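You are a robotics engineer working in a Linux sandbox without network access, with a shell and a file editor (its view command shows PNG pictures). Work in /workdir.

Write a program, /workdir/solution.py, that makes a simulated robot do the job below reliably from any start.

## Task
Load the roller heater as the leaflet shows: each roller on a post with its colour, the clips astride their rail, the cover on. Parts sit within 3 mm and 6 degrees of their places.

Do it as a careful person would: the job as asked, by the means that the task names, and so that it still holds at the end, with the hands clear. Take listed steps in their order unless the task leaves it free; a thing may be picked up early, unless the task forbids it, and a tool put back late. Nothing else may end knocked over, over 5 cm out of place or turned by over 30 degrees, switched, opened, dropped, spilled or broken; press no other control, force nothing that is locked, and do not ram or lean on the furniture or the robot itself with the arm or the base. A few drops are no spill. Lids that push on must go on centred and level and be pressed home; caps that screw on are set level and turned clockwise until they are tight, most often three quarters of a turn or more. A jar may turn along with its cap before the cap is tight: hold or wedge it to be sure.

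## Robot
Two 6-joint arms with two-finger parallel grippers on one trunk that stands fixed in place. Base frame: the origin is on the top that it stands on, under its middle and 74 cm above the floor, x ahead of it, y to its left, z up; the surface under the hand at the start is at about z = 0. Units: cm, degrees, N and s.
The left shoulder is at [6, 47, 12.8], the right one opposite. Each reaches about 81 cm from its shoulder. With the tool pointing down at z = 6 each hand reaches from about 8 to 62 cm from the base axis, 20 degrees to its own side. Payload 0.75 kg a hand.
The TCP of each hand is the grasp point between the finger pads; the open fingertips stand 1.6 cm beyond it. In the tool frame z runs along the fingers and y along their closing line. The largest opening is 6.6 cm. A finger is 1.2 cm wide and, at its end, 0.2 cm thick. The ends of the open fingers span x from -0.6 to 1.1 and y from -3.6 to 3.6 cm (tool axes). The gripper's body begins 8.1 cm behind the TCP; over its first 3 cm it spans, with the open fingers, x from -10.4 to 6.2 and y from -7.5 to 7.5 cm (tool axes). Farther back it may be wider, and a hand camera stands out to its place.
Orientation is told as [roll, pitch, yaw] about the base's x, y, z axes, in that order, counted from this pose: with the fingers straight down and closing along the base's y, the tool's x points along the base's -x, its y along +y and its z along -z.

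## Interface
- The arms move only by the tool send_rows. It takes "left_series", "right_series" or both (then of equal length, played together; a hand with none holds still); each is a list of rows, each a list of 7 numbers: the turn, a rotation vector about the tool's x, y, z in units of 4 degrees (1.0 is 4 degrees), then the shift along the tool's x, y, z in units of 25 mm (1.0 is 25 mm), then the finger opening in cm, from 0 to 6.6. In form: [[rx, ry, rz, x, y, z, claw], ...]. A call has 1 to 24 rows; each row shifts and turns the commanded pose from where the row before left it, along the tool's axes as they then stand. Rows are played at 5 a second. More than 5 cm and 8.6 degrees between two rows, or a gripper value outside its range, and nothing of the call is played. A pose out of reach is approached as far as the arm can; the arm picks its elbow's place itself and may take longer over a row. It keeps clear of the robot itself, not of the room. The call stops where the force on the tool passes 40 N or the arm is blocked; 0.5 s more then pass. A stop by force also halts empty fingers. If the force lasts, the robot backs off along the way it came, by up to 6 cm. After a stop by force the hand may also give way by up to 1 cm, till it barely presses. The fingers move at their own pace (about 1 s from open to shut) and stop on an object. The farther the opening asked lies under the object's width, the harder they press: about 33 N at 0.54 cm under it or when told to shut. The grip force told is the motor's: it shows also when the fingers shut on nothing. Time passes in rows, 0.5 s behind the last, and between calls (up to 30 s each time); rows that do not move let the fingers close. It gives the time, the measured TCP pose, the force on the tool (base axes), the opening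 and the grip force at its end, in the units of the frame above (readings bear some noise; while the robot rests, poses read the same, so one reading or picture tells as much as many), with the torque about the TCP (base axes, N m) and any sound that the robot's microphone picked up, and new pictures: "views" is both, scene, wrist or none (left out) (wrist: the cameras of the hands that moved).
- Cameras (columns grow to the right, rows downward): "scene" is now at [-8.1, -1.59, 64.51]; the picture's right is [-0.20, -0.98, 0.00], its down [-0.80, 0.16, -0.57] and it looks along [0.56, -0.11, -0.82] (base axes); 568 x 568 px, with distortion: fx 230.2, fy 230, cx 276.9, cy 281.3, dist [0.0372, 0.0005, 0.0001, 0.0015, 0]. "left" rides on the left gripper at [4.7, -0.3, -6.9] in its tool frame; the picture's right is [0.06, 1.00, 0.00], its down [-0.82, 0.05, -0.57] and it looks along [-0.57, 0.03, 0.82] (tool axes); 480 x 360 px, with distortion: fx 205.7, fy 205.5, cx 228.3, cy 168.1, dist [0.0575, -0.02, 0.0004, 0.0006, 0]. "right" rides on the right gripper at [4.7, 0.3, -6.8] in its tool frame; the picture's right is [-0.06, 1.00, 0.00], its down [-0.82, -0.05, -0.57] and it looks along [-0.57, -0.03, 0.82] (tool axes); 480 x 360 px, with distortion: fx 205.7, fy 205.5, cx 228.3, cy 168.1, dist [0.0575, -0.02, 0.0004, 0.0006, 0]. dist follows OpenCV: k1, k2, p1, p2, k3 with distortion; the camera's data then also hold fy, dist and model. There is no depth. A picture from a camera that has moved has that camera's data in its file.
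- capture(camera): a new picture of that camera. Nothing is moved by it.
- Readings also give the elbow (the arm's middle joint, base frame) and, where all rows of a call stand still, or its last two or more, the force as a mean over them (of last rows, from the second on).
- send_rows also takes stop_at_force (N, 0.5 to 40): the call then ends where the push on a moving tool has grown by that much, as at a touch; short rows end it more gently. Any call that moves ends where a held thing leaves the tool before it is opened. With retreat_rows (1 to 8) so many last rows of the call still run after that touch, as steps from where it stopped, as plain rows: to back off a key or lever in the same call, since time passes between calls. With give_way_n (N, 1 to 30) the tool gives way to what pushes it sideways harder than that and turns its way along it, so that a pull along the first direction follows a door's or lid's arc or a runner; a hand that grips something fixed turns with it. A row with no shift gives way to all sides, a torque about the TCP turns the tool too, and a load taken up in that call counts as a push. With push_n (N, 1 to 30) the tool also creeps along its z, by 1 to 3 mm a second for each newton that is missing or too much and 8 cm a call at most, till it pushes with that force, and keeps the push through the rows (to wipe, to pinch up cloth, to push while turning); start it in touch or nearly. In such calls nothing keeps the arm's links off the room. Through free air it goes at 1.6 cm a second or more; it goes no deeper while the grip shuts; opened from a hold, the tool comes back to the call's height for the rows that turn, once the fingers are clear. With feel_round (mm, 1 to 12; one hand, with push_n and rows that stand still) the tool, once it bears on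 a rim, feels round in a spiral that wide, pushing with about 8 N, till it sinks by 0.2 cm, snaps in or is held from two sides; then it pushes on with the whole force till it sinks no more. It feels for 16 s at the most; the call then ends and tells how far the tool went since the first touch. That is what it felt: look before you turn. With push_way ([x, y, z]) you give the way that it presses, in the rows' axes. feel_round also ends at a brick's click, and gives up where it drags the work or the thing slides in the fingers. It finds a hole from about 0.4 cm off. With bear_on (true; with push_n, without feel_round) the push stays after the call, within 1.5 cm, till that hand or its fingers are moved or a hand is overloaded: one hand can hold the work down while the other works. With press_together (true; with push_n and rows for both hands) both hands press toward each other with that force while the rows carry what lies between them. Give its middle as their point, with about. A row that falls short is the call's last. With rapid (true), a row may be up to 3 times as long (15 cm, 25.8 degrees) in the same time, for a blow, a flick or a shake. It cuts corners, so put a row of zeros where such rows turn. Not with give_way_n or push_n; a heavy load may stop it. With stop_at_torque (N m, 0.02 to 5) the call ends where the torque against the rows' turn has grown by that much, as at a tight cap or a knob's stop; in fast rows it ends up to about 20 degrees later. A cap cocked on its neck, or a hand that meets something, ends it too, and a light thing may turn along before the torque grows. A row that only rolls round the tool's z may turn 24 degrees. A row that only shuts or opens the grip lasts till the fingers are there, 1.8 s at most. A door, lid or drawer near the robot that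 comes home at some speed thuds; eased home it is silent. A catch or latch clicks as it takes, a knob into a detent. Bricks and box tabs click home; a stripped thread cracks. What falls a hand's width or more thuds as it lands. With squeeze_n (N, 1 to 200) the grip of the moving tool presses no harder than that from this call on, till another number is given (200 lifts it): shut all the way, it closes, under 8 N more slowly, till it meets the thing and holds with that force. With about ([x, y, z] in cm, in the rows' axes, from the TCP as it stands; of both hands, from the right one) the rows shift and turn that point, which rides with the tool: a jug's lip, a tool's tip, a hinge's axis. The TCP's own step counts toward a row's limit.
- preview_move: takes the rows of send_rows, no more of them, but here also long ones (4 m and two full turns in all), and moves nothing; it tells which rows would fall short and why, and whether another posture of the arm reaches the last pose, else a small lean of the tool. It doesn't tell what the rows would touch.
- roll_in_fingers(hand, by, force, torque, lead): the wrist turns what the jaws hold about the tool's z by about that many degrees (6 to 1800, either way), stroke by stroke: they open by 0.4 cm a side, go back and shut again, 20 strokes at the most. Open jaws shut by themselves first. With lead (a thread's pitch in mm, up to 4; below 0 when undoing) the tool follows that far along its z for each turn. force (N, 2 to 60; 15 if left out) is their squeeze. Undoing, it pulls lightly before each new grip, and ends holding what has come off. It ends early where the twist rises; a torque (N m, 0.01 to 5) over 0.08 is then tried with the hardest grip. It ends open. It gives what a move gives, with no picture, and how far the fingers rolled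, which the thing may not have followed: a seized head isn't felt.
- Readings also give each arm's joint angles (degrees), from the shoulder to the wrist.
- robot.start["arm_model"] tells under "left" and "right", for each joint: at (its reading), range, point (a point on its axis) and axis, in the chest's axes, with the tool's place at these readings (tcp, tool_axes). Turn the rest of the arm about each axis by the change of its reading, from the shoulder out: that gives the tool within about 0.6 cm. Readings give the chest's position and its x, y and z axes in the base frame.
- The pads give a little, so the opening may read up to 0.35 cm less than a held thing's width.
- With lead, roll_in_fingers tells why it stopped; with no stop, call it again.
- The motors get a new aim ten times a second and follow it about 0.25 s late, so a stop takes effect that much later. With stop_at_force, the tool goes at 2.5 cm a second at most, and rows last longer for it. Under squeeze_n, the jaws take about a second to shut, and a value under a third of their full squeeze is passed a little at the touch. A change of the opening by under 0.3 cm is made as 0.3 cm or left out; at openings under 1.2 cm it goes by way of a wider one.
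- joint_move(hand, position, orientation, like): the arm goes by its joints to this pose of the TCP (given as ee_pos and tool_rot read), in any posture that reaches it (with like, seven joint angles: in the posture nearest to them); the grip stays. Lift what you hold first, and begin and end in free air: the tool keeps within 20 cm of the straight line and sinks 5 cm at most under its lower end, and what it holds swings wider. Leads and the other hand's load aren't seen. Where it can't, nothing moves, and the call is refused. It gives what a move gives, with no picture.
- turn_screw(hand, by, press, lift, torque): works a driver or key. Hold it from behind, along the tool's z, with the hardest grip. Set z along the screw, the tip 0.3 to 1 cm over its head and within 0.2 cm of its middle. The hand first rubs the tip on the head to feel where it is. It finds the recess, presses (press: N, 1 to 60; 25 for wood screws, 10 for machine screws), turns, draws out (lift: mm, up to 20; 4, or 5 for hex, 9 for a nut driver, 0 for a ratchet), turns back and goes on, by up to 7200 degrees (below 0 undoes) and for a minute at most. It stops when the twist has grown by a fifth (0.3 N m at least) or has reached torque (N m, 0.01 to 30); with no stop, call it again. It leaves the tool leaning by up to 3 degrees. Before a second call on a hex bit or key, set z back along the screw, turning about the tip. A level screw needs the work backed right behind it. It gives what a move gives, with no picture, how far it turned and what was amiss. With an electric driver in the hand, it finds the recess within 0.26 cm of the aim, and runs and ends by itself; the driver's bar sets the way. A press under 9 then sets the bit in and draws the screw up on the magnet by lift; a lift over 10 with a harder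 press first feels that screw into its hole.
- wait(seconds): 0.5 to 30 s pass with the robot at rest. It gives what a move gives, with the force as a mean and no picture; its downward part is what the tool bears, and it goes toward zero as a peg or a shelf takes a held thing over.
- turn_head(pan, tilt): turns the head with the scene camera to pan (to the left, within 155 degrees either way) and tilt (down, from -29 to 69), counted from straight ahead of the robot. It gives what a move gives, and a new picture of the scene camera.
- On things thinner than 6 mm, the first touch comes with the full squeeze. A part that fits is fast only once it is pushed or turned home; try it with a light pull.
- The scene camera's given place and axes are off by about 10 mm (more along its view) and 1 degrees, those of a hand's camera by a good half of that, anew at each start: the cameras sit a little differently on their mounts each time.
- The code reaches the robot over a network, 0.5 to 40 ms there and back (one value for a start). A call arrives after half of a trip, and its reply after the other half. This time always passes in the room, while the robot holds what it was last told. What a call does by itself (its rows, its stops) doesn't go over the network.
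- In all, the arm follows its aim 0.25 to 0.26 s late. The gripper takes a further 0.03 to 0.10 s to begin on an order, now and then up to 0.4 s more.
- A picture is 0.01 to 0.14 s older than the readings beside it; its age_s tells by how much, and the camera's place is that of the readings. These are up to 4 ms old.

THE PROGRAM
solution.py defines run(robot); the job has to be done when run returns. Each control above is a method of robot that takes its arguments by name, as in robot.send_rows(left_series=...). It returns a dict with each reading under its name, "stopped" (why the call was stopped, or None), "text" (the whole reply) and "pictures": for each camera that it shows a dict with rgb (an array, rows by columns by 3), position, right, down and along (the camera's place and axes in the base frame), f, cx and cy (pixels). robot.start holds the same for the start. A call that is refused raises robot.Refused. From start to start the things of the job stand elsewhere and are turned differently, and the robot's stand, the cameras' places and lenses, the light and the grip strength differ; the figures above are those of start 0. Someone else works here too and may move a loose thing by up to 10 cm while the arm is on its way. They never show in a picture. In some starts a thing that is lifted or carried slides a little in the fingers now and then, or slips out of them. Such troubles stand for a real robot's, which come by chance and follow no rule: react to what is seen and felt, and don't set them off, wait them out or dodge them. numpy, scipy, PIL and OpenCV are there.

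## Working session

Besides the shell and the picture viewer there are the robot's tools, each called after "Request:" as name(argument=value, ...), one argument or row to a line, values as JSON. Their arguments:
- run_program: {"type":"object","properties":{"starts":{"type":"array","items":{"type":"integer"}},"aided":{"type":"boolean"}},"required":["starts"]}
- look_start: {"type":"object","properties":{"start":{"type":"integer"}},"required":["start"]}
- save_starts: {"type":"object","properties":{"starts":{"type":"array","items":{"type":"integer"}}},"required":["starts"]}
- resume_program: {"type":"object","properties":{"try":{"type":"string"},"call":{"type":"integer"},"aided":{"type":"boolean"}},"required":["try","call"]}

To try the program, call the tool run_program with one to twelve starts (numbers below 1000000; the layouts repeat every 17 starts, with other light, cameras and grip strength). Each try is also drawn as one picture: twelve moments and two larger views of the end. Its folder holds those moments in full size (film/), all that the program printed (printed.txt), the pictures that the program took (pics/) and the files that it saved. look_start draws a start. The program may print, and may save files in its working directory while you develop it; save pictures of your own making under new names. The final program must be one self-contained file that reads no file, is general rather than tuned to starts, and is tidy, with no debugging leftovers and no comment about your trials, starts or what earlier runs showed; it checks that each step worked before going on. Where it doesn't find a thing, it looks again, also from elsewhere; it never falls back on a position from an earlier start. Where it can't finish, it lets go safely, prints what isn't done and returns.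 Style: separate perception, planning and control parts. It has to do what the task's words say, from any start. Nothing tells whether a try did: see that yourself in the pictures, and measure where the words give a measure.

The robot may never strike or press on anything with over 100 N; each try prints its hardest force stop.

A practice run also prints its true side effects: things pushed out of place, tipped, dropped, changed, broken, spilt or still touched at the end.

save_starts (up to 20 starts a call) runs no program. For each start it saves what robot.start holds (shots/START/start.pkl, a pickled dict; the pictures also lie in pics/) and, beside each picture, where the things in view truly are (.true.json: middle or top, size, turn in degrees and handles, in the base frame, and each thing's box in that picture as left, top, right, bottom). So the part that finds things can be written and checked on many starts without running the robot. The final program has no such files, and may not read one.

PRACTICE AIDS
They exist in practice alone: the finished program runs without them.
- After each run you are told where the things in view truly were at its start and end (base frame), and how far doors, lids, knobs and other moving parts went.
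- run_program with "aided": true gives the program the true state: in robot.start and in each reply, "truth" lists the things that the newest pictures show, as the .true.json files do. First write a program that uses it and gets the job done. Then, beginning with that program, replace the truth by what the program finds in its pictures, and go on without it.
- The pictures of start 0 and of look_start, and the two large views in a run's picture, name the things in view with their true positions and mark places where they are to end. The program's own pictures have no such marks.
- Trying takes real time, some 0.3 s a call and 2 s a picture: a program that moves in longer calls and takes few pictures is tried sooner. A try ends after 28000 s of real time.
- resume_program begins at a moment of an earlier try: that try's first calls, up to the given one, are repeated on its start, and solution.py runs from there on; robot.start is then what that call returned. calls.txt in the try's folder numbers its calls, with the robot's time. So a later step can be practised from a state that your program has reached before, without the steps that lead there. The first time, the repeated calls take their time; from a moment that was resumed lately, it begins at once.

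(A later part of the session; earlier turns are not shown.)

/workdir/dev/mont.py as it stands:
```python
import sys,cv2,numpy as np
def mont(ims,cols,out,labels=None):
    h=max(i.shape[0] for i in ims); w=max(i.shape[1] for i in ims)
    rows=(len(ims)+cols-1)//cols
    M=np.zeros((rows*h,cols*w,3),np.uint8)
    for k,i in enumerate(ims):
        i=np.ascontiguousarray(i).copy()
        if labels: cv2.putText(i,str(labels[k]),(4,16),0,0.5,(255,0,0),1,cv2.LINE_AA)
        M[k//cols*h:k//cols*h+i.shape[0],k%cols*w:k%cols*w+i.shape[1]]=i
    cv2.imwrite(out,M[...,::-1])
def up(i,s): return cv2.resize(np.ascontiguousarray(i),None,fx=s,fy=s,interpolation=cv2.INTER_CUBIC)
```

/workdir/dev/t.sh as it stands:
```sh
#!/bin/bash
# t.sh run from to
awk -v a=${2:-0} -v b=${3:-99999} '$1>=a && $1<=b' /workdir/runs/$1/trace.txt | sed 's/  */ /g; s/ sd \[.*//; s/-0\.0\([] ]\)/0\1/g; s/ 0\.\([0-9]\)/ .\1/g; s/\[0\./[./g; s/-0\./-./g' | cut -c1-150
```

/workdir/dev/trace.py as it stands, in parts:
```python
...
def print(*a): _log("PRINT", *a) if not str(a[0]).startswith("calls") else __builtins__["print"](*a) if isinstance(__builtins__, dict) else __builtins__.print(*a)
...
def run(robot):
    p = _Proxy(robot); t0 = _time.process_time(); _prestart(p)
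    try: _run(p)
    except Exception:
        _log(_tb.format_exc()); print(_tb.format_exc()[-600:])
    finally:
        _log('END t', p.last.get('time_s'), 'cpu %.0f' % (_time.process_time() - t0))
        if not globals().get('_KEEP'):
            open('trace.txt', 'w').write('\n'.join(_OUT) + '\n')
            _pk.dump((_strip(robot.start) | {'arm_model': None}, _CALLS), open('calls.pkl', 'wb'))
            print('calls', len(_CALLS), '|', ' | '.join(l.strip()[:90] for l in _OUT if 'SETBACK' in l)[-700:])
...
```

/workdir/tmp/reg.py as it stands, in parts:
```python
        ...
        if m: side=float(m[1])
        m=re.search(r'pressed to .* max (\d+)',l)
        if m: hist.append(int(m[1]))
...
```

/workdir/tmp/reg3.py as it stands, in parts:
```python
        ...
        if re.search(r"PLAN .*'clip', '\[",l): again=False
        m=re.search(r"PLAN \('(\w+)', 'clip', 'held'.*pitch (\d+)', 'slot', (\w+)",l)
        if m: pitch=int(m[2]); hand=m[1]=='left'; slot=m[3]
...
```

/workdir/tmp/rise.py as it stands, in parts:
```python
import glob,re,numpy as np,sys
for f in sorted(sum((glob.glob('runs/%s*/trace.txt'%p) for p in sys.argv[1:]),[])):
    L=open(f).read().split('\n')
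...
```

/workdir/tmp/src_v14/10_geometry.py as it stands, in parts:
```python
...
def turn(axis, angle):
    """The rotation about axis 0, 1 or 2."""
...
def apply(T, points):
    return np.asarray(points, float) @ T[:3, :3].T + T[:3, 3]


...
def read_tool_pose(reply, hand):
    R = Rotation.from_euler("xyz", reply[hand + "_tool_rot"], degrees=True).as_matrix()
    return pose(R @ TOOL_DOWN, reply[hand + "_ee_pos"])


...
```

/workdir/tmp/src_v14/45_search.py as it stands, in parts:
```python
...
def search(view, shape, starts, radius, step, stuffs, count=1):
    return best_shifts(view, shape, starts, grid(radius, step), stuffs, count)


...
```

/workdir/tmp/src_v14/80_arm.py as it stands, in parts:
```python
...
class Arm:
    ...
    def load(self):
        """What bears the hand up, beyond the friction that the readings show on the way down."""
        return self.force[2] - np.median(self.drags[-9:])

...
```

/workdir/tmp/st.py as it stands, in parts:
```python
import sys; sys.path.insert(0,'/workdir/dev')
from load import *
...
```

```bash
cd /workdir && cat > tmp/rel.py <<'EOF'
"""per clip release: slot, pitch, slide force, opening asked -> got, hand's shift across the rail on opening, seen z"""
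import glob,re,sys,pickle,numpy as np
sys.path.insert(0,'/workdir/dev')
from load import *
rows=[]
for f in sorted(sum((glob.glob('runs/%s*/trace.txt'%p) for p in sys.argv[1:]),[])):
    try: st,C=pickle.load(open(f.replace('trace.txt','calls.pkl'),'rb'))
    except Exception: continue
    hist=[];rel=None;yaw=0;pitch=None
    for l in open(f):
        m=re.search(r"PLAN \('(\w+)', 'clip', 'held'.*pitch (\d+)",l)
        if m: hand,pitch=m[1],int(m[2]); rel=None; hist=[]
        m=re.search(r'fit heater .* yaw (\S+)',l)
        if m: yaw=float(m[1])
        m=re.search(r'pressed to .* max (\d+)',l)
        if m: hist.append(int(m[1]))
        m=re.search(r'^\s*(\d+)\s+fingers ([\d.]+) -> ([\d.]+)',l)
        if m and float(m[2])>0: rel=(int(m[1]),float(m[2]),float(m[3]))
        m=re.search(r'SITS (1[0-3]) \[(\S+) (\S+) \S+\]\[(\S+) (\S+) (\S+)\] n \d felt (\S+)',l)
        if m and rel and m[7]!='None' and pitch is not None and len(hist)>=3:
            k=rel[0]; a,b=(read_tool_pose(C[j][2],hand) for j in (k-2,k-1))
            p=np.array([0.3,0,-2.2]); d=(apply(b,p)-apply(a,p))@turn(2,yaw)
            rows.append((int(m[1]),pitch,hist[-3],rel[1]-rel[2],d[0],float(m[6]),float(m[7]),float(m[4]),float(m[5]),f.split('/')[1],k)); rel=None
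for s in (10,11,12,13):
    R=[r for r in rows if r[0]==s]; A=np.array([r[1:9] for r in R],float)
    print('slot',s,'n',len(R),'short opening: mean %.2f, >0.1: %d'%(A[:,2].mean(),(A[:,2]>.1).sum()),'hand shift across %.2f'%A[:,3].mean(),'z in .12-.42: %d, >.42: %d'%(((A[:,4]>.12)&(A[:,4]<.42)).sum(),(A[:,4]>=.42).sum()),'median z %.2f felt %.2f'%(np.median(A[:,4]),np.median(A[:,5])))
for r in sorted(r for r in rows if r[0]==10 or r[3]>.1):
    print('s%d p%d F%d short %.2f shift %.2f z %.2f felt %.2f x %.2f y %.2f %s %d'%r)
EOF
python3 tmp/rel.py 049 050 046 045
```

```text
slot 10 n 44 short opening: mean 0.06, >0.1: 9 hand shift across 0.18 z in .12-.42: 11, >.42: 4 median z -0.01 felt 0.03
slot 11 n 33 short opening: mean 0.01, >0.1: 0 hand shift across 0.06 z in .12-.42: 0, >.42: 3 median z -0.04 felt -0.01
slot 12 n 39 short opening: mean 0.00, >0.1: 0 hand shift across -0.00 z in .12-.42: 0, >.42: 6 median z -0.05 felt -0.02
slot 13 n 33 short opening: mean 0.00, >0.1: 0 hand shift across -0.00 z in .12-.42: 0, >.42: 2 median z -0.03 felt 0.00
s10 p0 F5 short 0.02 shift 0.24 z -0.01 felt 0.08 x -0.05 y 0.11 050_start156 735
s10 p0 F8 short 0.02 shift 0.22 z -0.04 felt 0.05 x -0.02 y -0.01 050_start159 464
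s10 p0 F8 short 0.02 shift 0.28 z -0.08 felt 0.04 x 0.08 y 0.22 049_start137 477
s10 p0 F10 short 0.02 shift 0.33 z -0.05 felt -0.07 x -0.03 y 0.01 049_start139 523
s10 p0 F11 short 0.01 shift 0.31 z -0.01 felt 0.06 x 0.06 y 0.06 050_start154 780
s10 p0 F11 short 0.02 shift 0.18 z -0.05 felt -0.05 x 0.03 y 0.05 050_start153 554
s10 p0 F16 short 0.00 shift 0.20 z -0.10 felt -0.03 x 0.02 y 0.02 045_start136 614
s10 p8 F6 short 0.10 shift 0.22 z 0.06 felt 0.11 x 0.02 y 0.02 050_start151 627
s10 p8 F7 short 0.02 shift 0.04 z -0.00 felt 0.09 x -0.02 y 0.05 045_start129 610
s10 p8 F8 short -0.01 shift -0.01 z -0.03 felt 0.04 x 0.05 y 0.05 045_start131 777
s10 p8 F9 short 0.00 shift 0.19 z -0.09 felt -0.11 x -0.04 y 0.00 049_start144 669
s10 p8 F11 short 0.00 shift 0.16 z -0.02 felt -0.02 x -0.01 y 0.08 049_start146 575
s10 p8 F11 short 0.03 shift 0.30 z -0.10 felt -0.09 x -0.04 y 0.01 050_start155 471
s10 p8 F12 short 0.00 shift 0.14 z -0.06 felt -0.02 x -0.02 y 0.02 050_start150 989
s10 p8 F12 short 0.03 shift 0.19 z -0.09 felt -0.18 x -0.01 y 0.06 049_start148 785
s10 p8 F12 short 0.05 shift 0.34 z 0.25 felt 0.40 x 0.05 y 0.03 050_start154 629
s10 p8 F12 short 0.07 shift 0.23 z 0.06 felt 0.01 x 0.02 y 0.08 045_start134 631
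s10 p8 F12 short 0.10 shift 0.26 z -0.03 felt -0.02 x -0.03 y 0.03 049_start138 570
s10 p8 F16 short 0.00 shift 0.01 z -0.02 felt 0.01 x -0.06 y 0.00 045_start133 767
s10 p8 F16 short 0.07 shift 0.26 z 0.24 felt 0.20 x 0.02 y 0.12 049_start143 858
s10 p8 F17 short 0.01 shift 0.14 z 0.01 felt -0.00 x 0.02 y 0.08 049_start140 764
s10 p8 F17 short 0.10 shift 0.18 z 0.19 felt 0.19 x 0.07 y 0.06 050_start152 1197
s10 p8 F17 short 0.22 shift 0.18 z 0.33 felt 0.26 x 0.08 y 0.12 050_start152 960
s10 p8 F18 short 0.03 shift 0.21 z 0.14 felt 0.15 x -0.01 y 0.05 049_start143 773
s10 p8 F18 short 0.06 shift 0.05 z 0.67 felt 0.70 x 0.06 y 0.25 050_start152 809
s10 p8 F18 short 0.11 shift 0.23 z 0.21 felt 0.15 x 0.01 y 0.05 049_start143 692
s10 p8 F18 short 0.26 shift 0.16 z 0.38 felt 0.38 x 0.08 y 0.10 050_start152 1119
s10 p8 F19 short 0.01 shift 0.18 z 0.01 felt 0.02 x -0.00 y 0.03 050_start160 657
s10 p8 F19 short 0.10 shift 0.06 z 0.51 felt 0.65 x 0.04 y -0.03 050_start152 1347
s10 p8 F19 short 0.26 shift 0.18 z 0.36 felt 0.33 x 0.08 y 0.07 050_start152 1272
s10 p8 F20 short -0.01 shift 0.17 z 0.58 felt 0.61 x 0.03 y -0.14 050_start154 484
s10 p8 F20 short 0.03 shift 0.21 z -0.04 felt -0.08 x -0.04 y -0.03 049_start143 939
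s10 p8 F20 short 0.22 shift 0.15 z 0.45 felt 0.59 x 0.05 y -0.06 050_start152 885
s10 p8 F21 short 0.26 shift 0.23 z 0.15 felt 0.16 x 0.09 y 0.01 050_start152 1035
s10 p16 F6 short -0.01 shift 0.20 z -0.06 felt -0.04 x -0.04 y -0.01 045_start132 550
s10 p16 F6 short 0.02 shift 0.21 z -0.05 felt -0.05 x 0.02 y -0.04 050_start158 473
s10 p16 F8 short 0.00 shift 0.13 z -0.04 felt -0.09 x 0.02 y 0.07 049_start145 700
s10 p16 F12 short 0.03 shift 0.25 z -0.08 felt -0.09 x -0.01 y 0.03 050_start157 493
s10 p16 F14 short 0.00 shift 0.09 z -0.06 felt -0.09 x 0.00 y -0.07 049_start141 463
s10 p16 F14 short 0.01 shift 0.12 z -0.07 felt -0.10 x 0.03 y 0.06 045_start128 724
s10 p16 F14 short 0.13 shift 0.17 z 0.17 felt 0.17 x 0.02 y 0.03 045_start135 583
s10 p24 F9 short 0.01 shift 0.01 z -0.09 felt -0.19 x 0.00 y 0.07 050_start149 580
s10 p24 F13 short 0.21 shift 0.14 z 0.06 felt -0.02 x 0.04 y 0.08 049_start147 736
s10 p24 F22 short 0.06 shift 0.19 z 0.23 felt 0.24 x 0.03 y -0.02 045_start130 677
```

```bash
cd /workdir && dev/t.sh 050_start150 405 414 | cut -c1-140; echo ....; dev/t.sh 050_start150 612 702 | grep -v 'fit \|PRINT' | cut -c1-140
```

```text
 405 go l [32.85 -6.46 5.56] miss [.4 .1 -.4] [-.17 .05 -.26] b0.4 P6.9 F [6 -7 15] w 2.13
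 406 go l [32.85 -6.44 5.55] miss [.5 0 -.4] [-.16 .03 -.24] b0.4 P8.4 F [3 3 10] w 2.13
 407 go l [32.83 -6.40 5.55] miss [.3 -.2 -.6] [-.14 -.01 -.25] b0.4 P9.8 F [4 5 11] w 2.13
 408 go l [32.85 -6.41 5.55] miss [.3 0 -.5] [-.16 -.00 -.25] b0.4 P11.2 F [7 -8 18] w 2.13
 409 go l [32.85 -6.43 5.54] miss [.4 .0 -.4] [-.16 .02 -.24] b0.4 P12.7 F [11 -23 24] w 2.13
 410 go l [32.85 -6.42 5.54] miss [.4 .0 -.6] [-.17 .01 -.25] b0.4 P14.1 F [10 -16 23] w 2.13
 411 go l [32.85 -6.42 5.53] miss [.5 0 -.6] [-.16 .02 -.24] b0.4 P15.5 F [10 -18 24] w 2.13
 412 go l [32.85 -6.42 5.53] miss [.5 0 -.6] [-.16 .02 -.25] b0.4 P16.9 F [10 -14 25] w 2.13
 413 STOPPED stopped in row 1 (left hand): the force on the tool passed its limit at 40 N (the readings are from after the stop); the comman
 413 SETBACK the left arm stopped short: stopped in row 1 (left hand): the force on the tool passed its limit at 40 N (the readings are from
 413 PRINT the left arm stopped short: stopped in row 1 (left hand): the force on the tool passed its limit at 40 N (the readings are from a
 413 RECOVER
 414 fingers .0 -> 2.13
....
 612 go r [42.88 -.36 7.12] miss [.3 -.2 -.2] [.10 .06 .20] b0.1 L[.04 .10 -.18] F [-12 -15 -2] w 1.65
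 613 go r [43.00 -.23 7.14] miss [-.3 .2 .1] [-.02 -.07 -.27] b0 L[.05 .01 .14] F [-14 -16 -2] w 1.65
 614 go r [42.98 -.18 7.08] miss [-.1 .0 -.1] [.00 -.12 -.19] b0 P1.7 L[.05 -.54 .04] F [-12 -14 -2] w 1.65
 615 go r [42.95 -.17 7.08] miss [-.5 .3 .0] [.03 -.13 -.25] b0 P2.8 L[.06 .45 -.02] F [15 16 13] w 1.65
 616 go r [42.93 -.17 7.07] miss [-.3 0 -.1] [.05 -.12 -.24] b0 P4.4 L[.03 -.33 -.03] F [-15 -15 -0] w 1.65
 617 go r [42.95 -.17 7.06] miss [-.5 .3 .1] [.03 -.13 -.24] b0 P5.9 L[.07 .52 .08] F [14 17 17] w 1.65
 618 go r [42.91 -.20 7.08] miss [.1 -.1 -.3] [.06 -.09 -.27] b0 P7.4 L[.08 -1.19 -.08] F [-13 -13 2] w 1.65
 619 go r [42.85 -.39 7.07] miss [.0 .1 -.1] [.12 .09 -.25] b-.1 P9.0 L[.06 .47 .00] F [17 25 8] w 1.65
 620 go r [43.00 -.48 7.02] miss [.2 .2 .2] [-.02 .18 -.20] b0 P10.5 L[-.02 .23 .19] F [-14 -17 6] w 1.65
 621 go r [43.02 -.45 6.99] miss [.2 .1 .1] [-.05 .15 -.22] b0 P11.8 L[-.05 -.11 .15] F [-10 -10 12] w 1.65
 622 go r [42.97 -.43 6.76] miss [.3 -.1 -.1] [.01 .13 -.01] b0 P13.2 L[-.05 -.14 -.11] F [-5 -6 14] w 1.65
 623 go r [42.98 -.41 6.21] miss [.1 .0 0] [-.01 .12 .30] b0 P13.2 L[-.04 .80 -.15] F [3 2 16] w 1.65
 623 pressed to 26 N, left -.19 miss [-.01 .12] push 11 max 13
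 624 go r [42.97 -.40 6.05] miss [.2 -.3 .1] [.01 .10 -.10] b0 P11.4 L[-.09 -.62 .13] F [-14 -18 9] w 1.65
 625 go r [42.99 -.32 5.81] miss [.1 -.1 .2] [-.01 .03 -.01] b0 P12.0 L[-.03 -.21 .22] F [12 12 20] w 1.65
 626 go r [42.99 -.32 5.81] miss [-.3 .2 .3] [-.01 .02 -.25] b0 P12.0 L[-.02 .49 .19] F [8 6 22] w 1.65
 627 go r [43.00 -.33 5.81] miss [.0 .1 .1] [-.03 .04 -.25] b0 P13.6 L[.00 -.31 .19] F [-13 -16 12] w 1.65
 628 go r [43.01 -.32 5.80] miss [-.1 .1 .0] [-.03 .03 -.24] b0 P15.1 L[-.03 -.16 .03] F [12 13 26] w 1.65
 629 go r [42.99 -.33 5.80] miss [-.2 .2 .1] [-.02 .03 -.25] b0 P16.6 L[-.01 .28 .02] F [0 -0 20] w 1.65
 630 go r [42.99 -.34 5.80] miss [.0 .2 -.1] [-.02 .05 -.25] b0 P18.2 L[.02 -.09 .01] F [-13 -15 14] w 1.65
 631 go r [43.00 -.35 5.80] miss [.1 .3 -.1] [-.02 .05 -.25] b0 P19.7 L[.06 -.16 -.01] F [8 7 27] w 1.65
 632 go r [42.96 -.60 5.57] miss [.3 -.1 .1] [.02 .30 -.01] b0 P21.3 L[-.13 .59 -.04] F [9 8 27] w 1.6
 633 go r [42.98 -.67 5.51] miss [.6 -.3 0] [-.00 .37 -.20] b0 P21.4 L[-.18 -.38 -.03] F [-16 -22 18] w 1.6
 634 STOPPED stopped (right hand): the force on the tool passed its limit at 40 N (the readings are from after the stop); the commanded pose
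 634 SETBACK the right arm stopped short: stopped (right hand): the force on the tool passed its limit at 40 N (the readings are from after 
 634 RECOVER
 635 fingers .0 -> 1.6
 636 fingers 2.3 -> 2.3
 637 go r [43.11 -.16 16.35] miss [-1.6 1.7 -.3] [-.10 -.14 -1.85] b0.0 F [-17 -20 -8] w 2.3
 638 CHECK_SEATED
 639 SEEN 12 [9.1 1.6 -.8][-.04 .17 .68] eye [0 -.3 .9]
 640 go r [32.93 2.43 16.02] miss [-.5 .2 -.2] [-.09 -.03 -.52] b0.0 F [10 18 3] w 6.61
 641 SEEN 12 [11.0 -.5 -1.3][-.07 .36 .40] eye [-.7 -.1 .7]
 641 SITS 12 [10.6 .5 -1.3][-.00 .36 .31] n 2 felt None
 642 go r [43.10 -.39 14.86] miss [-.3 .6 .1] [-.12 .03 -.29] b0.0 F [-18 -20 -8] w 2.38
 643 go r [43.11 -.28 12.17] miss [-.4 .2 .1] [-.12 -.09 -.21] b0.0 F [20 22 4] w 2.38
 644 go r [43.04 -.45 10.96] miss [-.3 .3 .3] [-.05 .08 -.21] b-.1 F [20 21 4] w 2.38
 645 go r [43.07 -.37 10.05] miss [.0 0 -.1] [-.08 -.00 .15] b0.2 F [-15 -16 -4] w 2.38
 646 go r [43.13 -.33 9.27] miss [.2 -.1 .1] [-.15 -.03 .09] b0.4 F [16 17 2] w 2.38
 647 go r [43.07 -.40 8.92] miss [.3 0 0] [-.09 .04 .16] b0 F [20 22 3] w 2.38
 648 fingers .0 -> 1.57
 649 go r [43.04 -.43 5.58] miss [.6 .0 .1] [-.06 .12 .80] b-.4 F [24 27 -3] w 1.57
 650 go r [43.07 -.44 5.57] miss [.6 .0 -.2] [-.09 .13 1.01] b-.4 P0.0 F [24 26 -3] w 1.57
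 651 go r [43.03 -.52 5.52] miss [.3 -.3 .2] [-.05 .21 1.26] b-.4 P0.0 F [26 27 -4] w 1.57
 652 STOPPED stopped in row 21 (right hand): the force on the tool passed its limit at 40 N (the readings are from after the stop); the comm
 652 SETBACK the right arm stopped short: stopped in row 21 (right hand): the force on the tool passed its limit at 40 N (the readings are f
 652 RECOVER
 653 fingers .0 -> 1.57
 654 fingers 2.27 -> 2.27
 655 go r [43.08 .18 16.29] miss [-1.7 1.7 -.2] [-.17 -.18 -1.79] b0.0 F [-18 -20 -9] w 2.27
 656 CHECK_SEATED
 657 SEEN 12 [14.8 2.4 .1][-.05 .22 .53] eye [0 -.3 .9]
 658 go r [32.96 2.43 15.94] miss [-.6 .3 -.2] [-.12 -.03 -.44] b0.0 F [10 17 3] w 6.58
 659 SEEN 12 [13.8 -3.2 -.4][-.04 .25 .23] eye [-.7 -.1 .7]
 659 SITS 12 [13.6 -.1 -.5][.04 .30 .08] n 2 felt None
 660 go r [43.04 -.50 14.64] miss [-.5 .5 .2] [-.04 -.02 -.32] b0.0 F [-18 -20 -7] w 2.3
 661 go r [43.12 -.46 11.90] miss [-.1 .3 .3] [-.11 -.06 -.18] b0.0 F [20 23 5] w 2.3
 662 go r [43.02 -.53 10.70] miss [-.3 .4 -.2] [-.02 .01 -.22] b-.1 F [19 22 3] w 2.3
 663 go r [43.08 -.46 9.98] miss [-.3 .1 -.1] [-.08 -.06 -.04] b0.3 F [4 4 5] w 2.3
 664 go r [43.11 -.57 9.12] miss [.1 .1 .1] [-.11 .05 .16] b0.3 F [-3 -4 2] w 2.3
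 665 go r [42.95 -.53 8.68] miss [.1 -.3 -.2] [.05 .01 .15] b0.2 F [11 12 4] w 2.3
 666 fingers .0 -> 1.68
 667 go r [43.08 -.71 5.47] miss [.9 .0 .1] [-.04 .18 .58] b0.2 F [20 23 1] w 1.54
 668 go r [43.17 -.63 5.54] miss [.7 -.1 .2] [-.13 .11 .71] b0.2 P0.0 F [22 24 -0] w 1.57
 669 go r [43.13 -.51 5.50] miss [-.1 .1 .0] [-.09 -.02 .94] b0.2 P0.0 F [22 24 -3] w 1.57
 670 go r [43.15 -.57 5.48] miss [.1 -.1 -.1] [-.10 .05 1.17] b0.2 P0.0 F [23 25 -4] w 1.57
 671 go r [43.03 -.46 5.30] miss [.3 -.2 -.1] [.01 -.07 1.55] b0.2 P0.0 F [25 28 -4] w 1.57
 672 STOPPED stopped in row 7 (right hand): the force on the tool passed its limit at 40 N (the readings are from after the stop); the comma
 672 SETBACK the right arm stopped short: stopped in row 7 (right hand): the force on the tool passed its limit at 40 N (the readings are fr
 672 RECOVER
 673 fingers .0 -> 1.57
 674 fingers 2.27 -> 2.27
 675 go r [43.24 -.10 16.43] miss [-1.6 1.6 -.3] [-.16 -.43 -1.93] b0.0 F [-19 -20 -8] w 2.27
 676 CHECK_SEATED
 677 SEEN 12 [1.7 1.6 .5][-.01 -.15 .66] eye [0 -.3 .9]
 678 go r [32.96 2.61 15.85] miss [-.5 .1 0] [-.12 -.21 -.35] b0.0 F [10 17 2] w 6.61
 679 SEEN 12 [13.8 -2.8 -1.4][.01 .17 .25] eye [-.7 -.1 .7]
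 679 SITS 12 [11.5 -1.1 -1.3][.05 .22 .22] n 2 felt None
 680 go r [43.22 -.49 14.82] miss [-.6 .7 .3] [-.23 -.05 -.34] b0.0 F [-18 -20 -8] w 2.38
 681 go r [43.22 -.41 11.98] miss [.0 .1 -.2] [-.23 -.12 -.10] b0.0 F [20 23 4] w 2.38
 682 go r [43.13 -.56 11.01] miss [-.2 .3 .0] [-.14 .02 -.40] b-.8 F [20 21 4] w 2.38
 683 go r [43.03 -.59 9.82] miss [-.1 .2 .3] [-.04 .06 .35] b-.5 F [16 18 3] w 2.38
 684 go r [42.96 -.62 8.73] miss [-.1 .1 .0] [.02 .08 .39] b0.2 F [7 6 7] w 2.41
 685 fingers .0 -> 1.62
 686 go r [43.13 -.92 5.43] miss [.9 -.5 .0] [-.03 .25 .64] b-.6 F [23 26 -4] w 1.54
 687 go r [43.17 -.69 5.65] miss [.5 .1 -.1] [-.08 .02 .62] b-.6 P0.0 F [26 27 -4] w 1.54
 688 go r [43.23 -.83 5.86] miss [-.1 .2 .2] [-.13 .15 .61] b-.6 P0.0 F [27 29 -4] w 1.54
 689 go r [43.16 -.68 6.07] miss [.1 .0 .2] [-.07 .01 .60] b-.6 P0.0 F [27 29 -2] w 1.54
 690 go r [43.12 -.63 6.27] miss [-.2 .1 .1] [-.02 -.04 .60] b-.6 P0.0 F [24 26 -3] w 1.57
 691 go r [43.07 -.84 6.49] miss [.0 .2 .0] [.02 .16 .58] b-.6 P0.0 F [25 27 -3] w 1.57
 692 go r [43.03 -.61 6.69] miss [.2 -.2 -.2] [.07 -.06 .58] b-.6 P0.0 F [26 28 -3] w 1.57
 693 go r [43.10 -.65 6.90] miss [-.2 -.1 -.3] [-.01 -.02 .57] b-.6 P0.0 F [24 26 -2] w 1.57
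 694 go r [43.10 -.70 7.08] miss [.2 .2 .0] [-.01 .02 .59] b-.6 P0.0 F [27 28 -3] w 1.57
 695 go r [43.05 -.73 7.24] miss [-.2 .0 .2] [.05 .05 .63] b-.6 P0.0 F [24 26 -2] w 1.57
 696 go r [42.75 -.33 9.03] miss [-1.4 .3 -.4] [.35 -.34 -.96] b-.6 P0.0 F [18 21 5] w 1.57
 697 go r [42.62 -.37 13.53] miss [-.3 .1 -.1] [.09 .08 -.22] b-.4 F [19 22 4] w 1.57
 698 go r [42.70 -.43 13.32] miss [-.2 .4 -.4] [.05 .10 .23] b0.5 F [-19 -20 -9] w 1.57
 698 PLAN ('right', 'clip', 'held', 'grasp', 0, 'pitch 16', 'slot', None, '[14.0 4.0 .0]', 'tilt 0', 'cost 10.6')
 698 PUT_DOWN
 699 go r [14.05 3.99 13.85] miss [-.8 .2 .1] [-.05 .01 -.35] b0.0 F [5 21 5] w 1.57
 700 held clip 72/90 s0.94 at [13.61 4.37 13.94] yaw 44.8 tilt 14.2 d [13.7 -.5 -.2][.03 .49 .08]
 700 SETBACK the clip has shifted in the hand
 700 RECOVER
 701 fingers .0 -> 1.57
 702 PLAN ('right', 'clip', 'held', 'grasp', 0, 'pitch 2', 'slot', None, '[14.0 .0 .0]', 'tilt 0', 'cost 10.4')
 702 PUT_DOWN
```

```bash
cd /workdir && dev/t.sh 050_start150 745 776 | grep -v 'fit \|PRINT' | cut -c1-140; echo ....; dev/t.sh 050_start150 835 858 | grep -v 'PRINT' | cut -c1-140;  echo ....; dev/t.sh 050_start150 897 908 | grep -v 'fit \|PRINT' | cut -c1-140
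```

```text
 745 go l [43.27 -.75 6.95] miss [.2 .1 .1] [-.06 .02 -.09] b0.2 L[.05 .11 .17] F [6 -5 10] w 1.65
 746 go l [43.21 -.74 6.94] miss [.2 .1 .1] [-.00 .01 -.24] b0.2 P0.5 L[.02 .02 .13] F [-14 14 -1] w 1.65
 747 go l [43.29 -.76 6.94] miss [.2 .1 .0] [-.08 .03 -.25] b0.2 P2.0 L[.05 -.33 .02] F [10 -10 15] w 1.65
 748 go l [43.27 -.77 6.93] miss [.2 .0 -.2] [-.06 .04 -.24] b0.2 P3.4 L[.03 -.32 -.17] F [7 -5 13] w 1.65
 749 go l [43.25 -.77 6.90] miss [.3 .1 -.1] [-.04 .04 -.22] b0.2 P4.8 L[.03 .11 -.01] F [4 -4 12] w 1.65
 750 go l [43.23 -.78 6.90] miss [.3 .2 .1] [-.02 .05 -.25] b0.2 P6.1 L[.03 .04 .19] F [10 -10 16] w 1.65
 751 go l [43.20 -.76 6.80] miss [.1 .2 .1] [.01 .04 -.15] b0.2 P7.6 L[-.07 .19 .05] F [2 -3 10] w 1.65
 752 go l [43.20 -.75 6.79] miss [.2 .2 .1] [.02 .03 -.24] b0.2 P8.4 L[-.04 .12 .10] F [-11 11 7] w 1.65
 753 go l [43.21 -.70 6.64] miss [0 .1 .2] [.00 -.03 -.09] b0.2 P9.8 L[-.01 .03 .14] F [5 -7 13] w 1.65
 754 go l [43.25 -.70 6.62] miss [.1 .2 -.1] [-.03 -.02 -.23] b0.2 P10.4 L[.01 .21 -.10] F [11 -11 18] w 1.65
 755 go l [43.22 -.70 6.60] miss [.1 .1 -.1] [-.01 -.03 -.23] b0.2 P11.7 L[-.00 .03 -.13] F [-10 11 10] w 1.65
 756 go l [43.21 -.66 6.35] miss [-.3 -.1 .3] [.00 -.07 .00] b0.2 P13.1 L[-.00 -.55 .13] F [-10 10 10] w 1.65
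 756 pressed to 26 N, left .00 miss [.00 -.07] push 13 max 13
 757 go l [43.19 -.54 5.68] miss [-.4 -.1 0] [.02 -.18 .42] b0.2 P13.1 L[.03 .61 .08] F [12 -14 20] w 1.65
 758 go l [43.23 -.57 5.66] miss [-.3 -.1 -.2] [-.02 -.16 -.23] b0.2 P10.6 L[.05 -.35 -.29] F [-15 16 11] w 1.65
 759 go l [43.26 -.72 5.57] miss [.2 .2 .0] [-.05 -.01 -.16] b0.2 P12.0 L[.05 .35 .17] F [11 -10 25] w 1.65
 760 go l [43.26 -.72 5.57] miss [.3 .2 .0] [-.05 -.01 -.25] b0.2 P12.9 L[.05 .35 .17] F [7 -6 20] w 1.65
 761 go l [43.24 -.72 5.56] miss [.1 .1 .1] [-.03 -.01 -.24] b0.2 P14.4 L[.04 -.29 .08] F [9 -9 24] w 1.65
 762 go l [43.24 -.73 5.55] miss [.1 .2 0] [-.03 .00 -.24] b0.2 P15.8 L[-.01 -.09 -.07] F [16 -15 27] w 1.65
 763 go l [43.24 -.73 5.55] miss [.2 .4 -.1] [-.03 .00 -.25] b0.2 P17.3 L[-.05 .43 -.07] F [4 -4 23] w 1.65
 764 go l [43.21 -.73 5.55] miss [.2 .3 .0] [-.00 .00 -.25] b0.2 P18.7 L[-.02 .33 .07] F [-10 10 15] w 1.65
 765 go l [43.21 -.73 5.54] miss [.1 .2 .2] [.00 .00 -.24] b0.2 P20.2 L[-.02 -.05 .14] F [4 -7 24] w 1.65
 766 go l [43.19 -.75 5.52] miss [.1 .1 .2] [.02 .03 -.23] b0.2 P21.6 L[-.01 -.21 .15] F [-10 9 17] w 1.65
 767 STOPPED stopped (left hand): the force on the tool passed its limit at 40 N (the readings are from after the stop); the commanded pose 
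 767 SETBACK the left arm stopped short: stopped (left hand): the force on the tool passed its limit at 40 N (the readings are from after th
 767 RECOVER
 768 fingers .0 -> 1.65
 769 fingers 2.3499999999999996 -> 2.35
 770 go l [43.26 -1.38 16.46] miss [1.7 1.5 .0] [-.06 .09 -1.96] b0.0 F [-18 19 -9] w 2.35
 771 CHECK_SEATED
 772 SEEN 12 [-2.1 -.5 -.7][.02 -.12 .63] eye [.0 -.4 .9]
 773 go l [39.46 -4.20 15.79] miss [.5 0 .2] [-.04 .11 -.29] b0.0 F [14 -25 5] w 6.58
 774 SEEN 12 [1.2 -2.3 -2.4][.15 -.00 .61] eye [.6 .0 .8]
 774 SITS 12 [-.4 -1.5 -1.2][.06 -.04 .56] n 2 felt None
 775 go l [43.36 -.69 15.26] miss [.6 .6 -.4] [-.16 .05 -.41] b0.0 F [9 -10 0] w 2.35
 776 go l [43.41 -.72 12.58] miss [.3 .4 .2] [-.21 .08 -.29] b0.1 F [10 -9 4] w 2.35
....
 835 go r [43.24 -1.03 7.14] miss [-.2 .1 .1] [-.00 -.06 -.25] b0.3 P4.7 L[.01 -.20 .11] F [10 11 15] w 1.62
 836 go r [43.25 -1.05 6.87] miss [-.2 .1 .2] [-.01 -.04 .02] b0.3 P6.3 L[-.01 .40 .11] F [14 16 18] w 1.62
 837 go r [43.25 -1.06 6.87] miss [-.3 .2 -.1] [-.01 -.04 -.25] b0.3 P6.1 L[-.01 .13 -.16] F [-13 -14 4] w 1.62
 838 go r [43.24 -1.06 6.87] miss [.0 .1 -.3] [-.01 -.04 -.24] b0.3 P7.7 L[.04 -.64 -.14] F [-10 -8 6] w 1.62
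 839 go r [43.24 -1.05 6.86] miss [-.2 .2 0] [-.00 -.04 -.25] b0.1 P9.2 L[.04 .01 .01] F [16 19 18] w 1.62
 840 go r [43.22 -1.11 6.66] miss [-.1 .1 .2] [.01 .02 -.04] b0.3 P10.8 L[.03 .45 .23] F [12 13 18] w 1.62
 841 go r [43.23 -1.14 6.56] miss [.2 -.2 -.2] [.01 .04 -.16] b0.3 P11.1 L[-.03 -.85 -.06] F [-12 -12 9] w 1.62
 842 go r [43.21 -1.13 6.57] miss [-.2 .1 -.2] [.03 .04 -.17] b-.1 P12.0 L[-.03 .48 -.27] F [19 25 10] w 1.62
 843 go r [43.24 -1.19 6.41] miss [.0 .0 .2] [-.00 .10 -.02] b0.3 P13.1 L[-.05 .49 .10] F [-11 -11 9] w 1.62
 843 pressed to 26 N, left .02 miss [-.00 .10] push 13 max 13
 844 go r [43.24 -1.24 6.03] miss [.3 -.2 .1] [-.00 .15 .12] b0.3 P13.2 L[-.07 .08 .06] F [-6 -8 12] w 1.62
 845 go r [43.25 -1.22 5.62] miss [.4 -.3 0] [-.02 .12 .16] b0.3 P12.5 L[-.08 -.42 .01] F [-13 -14 10] w 1.62
 846 go r [43.28 -1.18 5.32] miss [.3 -.1 .1] [-.05 .09 .07] b0.3 P11.4 L[-.04 -.35 .11] F [9 8 20] w 1.62
 846 pressed to 26 N, left -.07 miss [-.05 .09] push 11 max 13
 847 go r [43.26 -1.17 5.22] miss [.1 .1 .1] [-.03 .08 -.15] b0.3 P11.0 L[-.02 -.14 .10] F [12 10 24] w 1.62
 848 go r [43.27 -1.17 5.22] miss [-.1 .3 .0] [-.03 .08 -.25] b0.3 P11.9 L[-.02 .54 -.05] F [12 10 25] w 1.62
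 849 go r [43.26 -1.19 5.22] miss [0 .3 .0] [-.02 .09 -.25] b0.3 P13.5 L[.01 .46 -.00] F [-15 -19 12] w 1.62
 850 go r [43.25 -1.19 5.21] miss [.2 .1 0] [-.02 .10 -.24] b0.3 P15.1 L[-.00 -.24 .04] F [-11 -16 15] w 1.62
 851 go r [43.26 -1.18 5.21] miss [.1 .2 -.1] [-.02 .09 -.25] b0.3 P16.7 L[-.01 .05 -.09] F [14 12 31] w 1.62
 851 pressed to 22 N, left .74 miss [-.02 .09] push 18 max 18
 852 go r [43.26 -.91 9.22] miss [-.2 .1 .0] [.03 .02 -.02] b0.2 F [6 5 4] w 1.62
 853 fingers 2.3200000000000003 -> 2.32
 854 go r [43.11 -.74 15.21] miss [-.4 .2 -.3] [.16 -.02 -.71] b-.1 F [17 18 5] w 2.32
 854 CHECK_SEATED
 855 fit heater 52/52 s0.00 at [32.82 -2.49 .10] yaw -.8 tilt .0 d [.0 .0 -.3][.00 .09 .10]
 855 fit clip 77/84 s0.81 at [43.23 -1.16 5.53] yaw -.7 tilt .8 d [-.8 .1 .1][-.01 -.02 .44]
 855 SEEN 12 [-.8 .1 .1][-.01 -.02 .44] eye [0 -.3 .9]
 856 go r [33.21 1.67 15.89] miss [-.5 .1 -.2] [-.11 -.07 -.39] b0.0 F [10 17 2] w 6.55
 857 fit heater 34/39 s0.00 at [32.88 -2.59 .17] yaw -.8 tilt .3 d [0 -.3 -.4][.07 -.00 .17]
 857 fit clip 67/82 s0.81 at [43.31 -1.11 4.78] yaw .8 tilt 1.2 d [-1.2 .7 1.7][.03 .13 -.44]
 857 SEEN 12 [-1.2 .7 1.7][.03 .13 -.44] eye [-.7 -.1 .7]
 857 SITS 12 [-1.7 .6 .6][-.03 .15 -.33] n 2 felt -.06
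 857 PLAN ('right', 'clip', '[26.4 -35.4 2.5]', 'grasp', 1, 'pitch 8', 'slot', 11, '[10.4 -1.5 5.0]', 'tilt 0', 'cost 3.7')
 857 PICK
 858 go r [25.12 -35.14 16.07] miss [-.4 .5 -.3] [-.34 -.23 -.25] b0.0 F [8 6 3] w 3.39
....
 897 go r [43.19 -4.22 6.16] miss [.4 -.1 .0] [.00 .13 -.23] b0.2 P13.6 L[.00 -.75 .08] F [-13 -15 12] w 1.57
 898 go r [43.18 -4.21 6.13] miss [-.1 .3 .1] [.01 .11 -.22] b0.1 P15.2 L[.01 .78 .06] F [13 15 20] w 1.57
 899 go r [43.18 -4.19 5.80] miss [.2 -.2 -.3] [.01 .09 .08] b0.2 P16.8 L[-.07 -.06 -.36] F [-14 -14 14] w 1.57
 900 go r [43.21 -4.18 5.70] miss [0 -.1 .2] [-.02 .08 -.15] b0.2 P16.2 L[-.10 -.16 .10] F [1 0 21] w 1.57
 901 go r [43.17 -4.17 5.33] miss [.1 -.2 .3] [.03 .07 .12] b0.2 P17.2 L[-.03 .10 .24] F [-2 -4 18] w 1.57
 901 pressed to 26 N, left .05 miss [.03 .07] push 16 max 17
 902 go r [43.16 -4.17 5.21] miss [.1 .1 -.2] [.04 .07 -.13] b0.2 P16.4 L[.02 .26 -.20] F [-0 -2 19] w 1.57
 903 go r [43.18 -4.17 5.07] miss [.1 .2 -.1] [.02 .08 -.11] b0.2 P17.3 L[.03 .26 -.09] F [-15 -18 15] w 1.57
 904 go r [43.19 -4.18 5.08] miss [.1 .0 .3] [.00 .08 -.25] b0.2 P18.1 L[-.00 -.21 .38] F [-14 -19 17] w 1.57
 905 go r [43.20 -4.17 5.07] miss [.0 .0 -.1] [-.01 .08 -.24] b0.2 P19.9 L[-.05 -.12 -.08] F [-0 -1 26] w 1.57
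 906 STOPPED stopped (right hand): the force on the tool passed its limit at 40 N (the readings are from after the stop); the commanded pose
 906 SETBACK the right arm stopped short: stopped (right hand): the force on the tool passed its limit at 40 N (the readings are from after 
 906 RECOVER
 907 fingers .0 -> 1.57
 908 fingers 2.27 -> 2.27
```

```bash
cd /workdir && dev/t.sh 050_start156 95 740 | grep -E 'PLAN|SETBACK|SURVEY|EXAMINE|fallen|STOPPED|LOCATE|NONE' | cut -c1-150 | head -70; dev/t.sh 050_start156 432 446 | cut -c1-150
```

```text
 100 find large purple roller NONE
 100 SETBACK a large purple roller is not where it was
 102 SURVEY
 102 EXAMINE
 103 SETBACK the left arm stopped short: out of reach
 104 PLAN ('left', 'large purple roller', '[25.9 36.3 3.9]', 'grasp', 26, 'pitch 45', 'slot', None, '[10.6 16.0 1.9]', 'tilt 90', 'cost 15.7')
 116 PLAN ('left', 'large purple roller', 'held', 'grasp', 0, 'pitch 45', 'slot', None, '[10.6 28.0 1.9]', 'tilt 90', 'cost 12.3')
 128 PLAN ('left', 'large purple roller', '[46.4 39.7 3.9]', 'grasp', 17, 'pitch 45', 'slot', None, '[10.6 10.0 1.9]', 'tilt 90', 'cost 16.2')
 141 PLAN ('left', 'large purple roller', 'held', 'grasp', 0, 'pitch 45', 'slot', None, '[10.6 10.0 1.9]', 'tilt 90', 'cost 13.0')
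 143 held large purple roller NONE
 153 PLAN ('left', 'large purple roller', '[8.2 12.0 1.7]', 'grasp', 17, 'pitch 45', 'slot', None, '[30.0 50.0 .0]', 'tilt 0', 'cost 13.1')
 166 PLAN ('left', 'large purple roller', 'held', 'grasp', 0, 'pitch 45', 'slot', None, '[30.0 50.0 .0]', 'tilt 0', 'cost 9.6')
 178 PLAN ('left', 'large purple roller', '[30.2 50.0 3.5]', 'grasp', 17, 'pitch 45', 'slot', None, '[10.6 10.0 1.9]', 'tilt 90', 'cost 15.8')
 190 PLAN ('left', 'large purple roller', 'held', 'grasp', 0, 'pitch 45', 'slot', None, '[10.6 10.0 1.9]', 'tilt 90', 'cost 13.0')
 192 held large purple roller NONE
 203 PLAN ('left', 'large purple roller', '[8.3 12.2 1.7]', 'grasp', 17, 'pitch 45', 'slot', None, '[28.0 46.0 .0]', 'tilt 0', 'cost 13.1')
 216 PLAN ('left', 'large purple roller', 'held', 'grasp', 0, 'pitch 45', 'slot', None, '[28.0 46.0 .0]', 'tilt 0', 'cost 9.5')
 227 PLAN ('left', 'large purple roller', '[28.0 46.0 3.6]', 'grasp', 0, 'pitch 0', 'slot', None, '[14.0 16.0 .0]', 'tilt 0', 'cost 7.4')
 241 PLAN ('left', 'large purple roller', 'held', 'grasp', 0, 'pitch 0', 'slot', None, '[14.0 16.0 .0]', 'tilt 0', 'cost 7.4')
 254 PLAN ('right', 'large purple roller', '[14.0 15.8 3.2]', 'grasp', 3, 'pitch 24', 'slot', 0, '[-10.2 3.5 5.0]', 'tilt 0', 'cost 2.2')
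 270 PLAN ('right', 'large purple roller', 'held', 'grasp', 0, 'pitch 24', 'slot', 0, '[-10.2 3.5 5.0]', 'tilt 0', 'cost 1.0')
 294 PLAN ('right', 'large purple roller', '[10.8 24.7 1.9]', 'grasp', 17, 'pitch 45', 'slot', None, '[16.0 -30.0 .0]', 'tilt 0', 'cost 12.1')
 307 PLAN ('right', 'large purple roller', 'held', 'grasp', 0, 'pitch 45', 'slot', None, '[16.0 -30.0 .0]', 'tilt 0', 'cost 9.1')
 319 PLAN ('right', 'large purple roller', '[16.0 -30.0 3.3]', 'grasp', 2, 'pitch 16', 'slot', 1, '[-5.2 3.5 5.0]', 'tilt 0', 'cost 1.8')
 333 PLAN ('right', 'large purple roller', 'held', 'grasp', 0, 'pitch 16', 'slot', 1, '[-5.2 3.5 5.0]', 'tilt 0', 'cost .9')
 354 PLAN ('left', 'large purple roller', '[38.5 47.6 1.8]', 'grasp', 27, 'pitch 55', 'slot', None, '[14.0 -22.0 .0]', 'tilt 0', 'cost 11.6')
 368 PLAN ('left', 'large purple roller', 'held', 'grasp', 0, 'pitch 55', 'slot', None, '[14.0 -22.0 .0]', 'tilt 0', 'cost 9.0')
 383 PLAN ('right', 'large purple roller', '[13.9 -22.1 3.4]', 'grasp', 0, 'pitch 0', 'slot', 3, '[4.8 3.5 5.0]', 'tilt 0', 'cost .3')
 400 PLAN ('right', 'large purple roller', 'held', 'grasp', 0, 'pitch 0', 'slot', 3, '[4.8 3.5 5.0]', 'tilt 0', 'cost .3')
 421 SURVEY
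 424 PLAN ('left', 'large purple roller', '[37.5 25.2 3.9]', 'grasp', 2, 'pitch 16', 'slot', 2, '[-.2 3.5 5.0]', 'tilt 0', 'cost 1.6')
 439 PLAN ('left', 'large purple roller', 'held', 'grasp', 0, 'pitch 16', 'slot', 2, '[-.2 3.5 5.0]', 'tilt 0', 'cost 1.3')
 441 fit heater NONE
 441 find heater NONE
 441 SETBACK the heater is not where it was
 443 LOCATE_HEATER
 448 PLAN ('left', 'large purple roller', 'held', 'grasp', 0, 'pitch 16', 'slot', 2, '[-.2 3.5 5.0]', 'tilt 0', 'cost 2.4')
 475 PLAN ('left', 'medium pink roller', '[35.4 36.9 4.2]', 'grasp', 2, 'pitch 16', 'slot', 4, '[-10.6 -3.8 5.0]', 'tilt 0', 'cost 1.9')
 489 PLAN ('left', 'medium pink roller', 'held', 'grasp', 0, 'pitch 16', 'slot', 4, '[-10.6 -3.8 5.0]', 'tilt 0', 'cost 1.7')
 511 PLAN ('left', 'medium pink roller', '[23.7 24.1 3.7]', 'grasp', 1, 'pitch 8', 'slot', 6, '[-3.0 -3.8 5.0]', 'tilt 0', 'cost .7')
 525 PLAN ('left', 'medium pink roller', 'held', 'grasp', 0, 'pitch 8', 'slot', 6, '[-3.0 -3.8 5.0]', 'tilt 0', 'cost .6')
 545 PLAN ('left', 'medium pink roller', '[26.1 30.5 3.9]', 'grasp', 2, 'pitch 16', 'slot', 5, '[-6.8 -3.8 5.0]', 'tilt 0', 'cost 1.6')
 559 PLAN ('left', 'medium pink roller', 'held', 'grasp', 0, 'pitch 16', 'slot', 5, '[-6.8 -3.8 5.0]', 'tilt 0', 'cost 1.4')
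 580 PLAN ('left', 'small green roller', '[41.1 39.9 3.9]', 'grasp', 0, 'pitch 0', 'slot', 8, '[3.6 -3.8 5.0]', 'tilt 0', 'cost .4')
 594 PLAN ('left', 'small green roller', 'held', 'grasp', 0, 'pitch 0', 'slot', 8, '[3.6 -3.8 5.0]', 'tilt 0', 'cost .4')
 615 PLAN ('left', 'small green roller', '[37.0 11.5 3.9]', 'grasp', 0, 'pitch 0', 'slot', 7, '[.5 -3.8 5.0]', 'tilt 0', 'cost 1.3')
 630 PLAN ('left', 'small green roller', 'held', 'grasp', 0, 'pitch 0', 'slot', 7, '[.5 -3.8 5.0]', 'tilt 0', 'cost 1.3')
 652 PLAN ('left', 'small green roller', '[47.8 24.1 3.9]', 'grasp', 2, 'pitch 16', 'slot', 9, '[6.7 -3.8 5.0]', 'tilt 0', 'cost .9')
 667 PLAN ('left', 'small green roller', 'held', 'grasp', 0, 'pitch 16', 'slot', 9, '[6.7 -3.8 5.0]', 'tilt 0', 'cost .7')
 688 PLAN ('right', 'clip', '[26.1 -37.4 2.4]', 'grasp', 0, 'pitch 0', 'slot', 10, '[10.4 -4.5 5.0]', 'tilt 0', 'cost 2.7')
 703 PLAN ('right', 'clip', 'held', 'grasp', 0, 'pitch 0', 'slot', 10, '[10.4 -4.5 5.0]', 'tilt 0', 'cost 2.6')
 739 PLAN ('right', 'clip', '[24.3 -27.1 2.4]', 'grasp', 1, 'pitch 8', 'slot', 11, '[10.4 -1.5 5.0]', 'tilt 0', 'cost 2.5')
 432 go l [37.59 25.18 7.67] miss [-.1 .2 -.3] [-.03 -.02 .07] b0.1 F [2 -1 6] w 5.36
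 433 find large purple roller 76/107 s0.95 at [37.53 25.25 .67] yaw .0 tilt .1 d [.0 -.1 .0][-.03 .09 .18]
 434 go l [37.50 25.19 6.32] miss [.1 .1 .2] [.03 .06 .02] b0.1 F [2 -2 5] w 5.36
 435 go l [37.53 25.27 5.62] miss [-.2 -.2 .2] [-.00 -.02 -.00] b0.1 F [2 -1 5] w 5.36
 436 go l [37.57 25.27 4.94] miss [-.1 -.1 .1] [-.05 -.02 -.02] b0 F [1 -2 5] w 5.36
 437 go l [37.60 25.26 4.74] miss [.0 .1 .1] [-.07 -.01 .02] b-.1 F [2 -1 5] w 5.36
 438 fingers .0 -> 3.58
 439 go l [37.60 25.00 13.80] miss [.6 .6 .3] [-.08 .25 -.30] b0.0 F [-0 0 -7] w 3.58
 439 PLAN ('left', 'large purple roller', 'held', 'grasp', 0, 'pitch 16', 'slot', 2, '[-.2 3.5 5.0]', 'tilt 0', 'cost 1.3')
 439 SEAT
 440 go l [27.60 -7.02 13.68] miss [.4 .2 .1] [-.14 .06 -.18] b0.0 F [-7 22 -9] w 3.58
 441 held large purple roller 62/75 s0.96 at [27.61 -7.07 13.86] yaw -34.8 tilt .2 d [.2 .4 .0][-.05 .04 .17]
 441 fit heater NONE
 441 find heater NONE
 441 SETBACK the heater is not where it was
 441 PRINT the heater is not where it was
 441 RECOVER
 442 fingers .0 -> 3.58
 443 LOCATE_HEATER
 443 PARK
 445 go l [24.08 44.91 26.08] miss [.1 .7 .2] [-.08 .09 -.08] b0.0 F [7 -2 5] w 3.58
 446 find heater 430/470 s0.00 at [28.94 -2.72 -.24] yaw 165.6 tilt .8 d
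```

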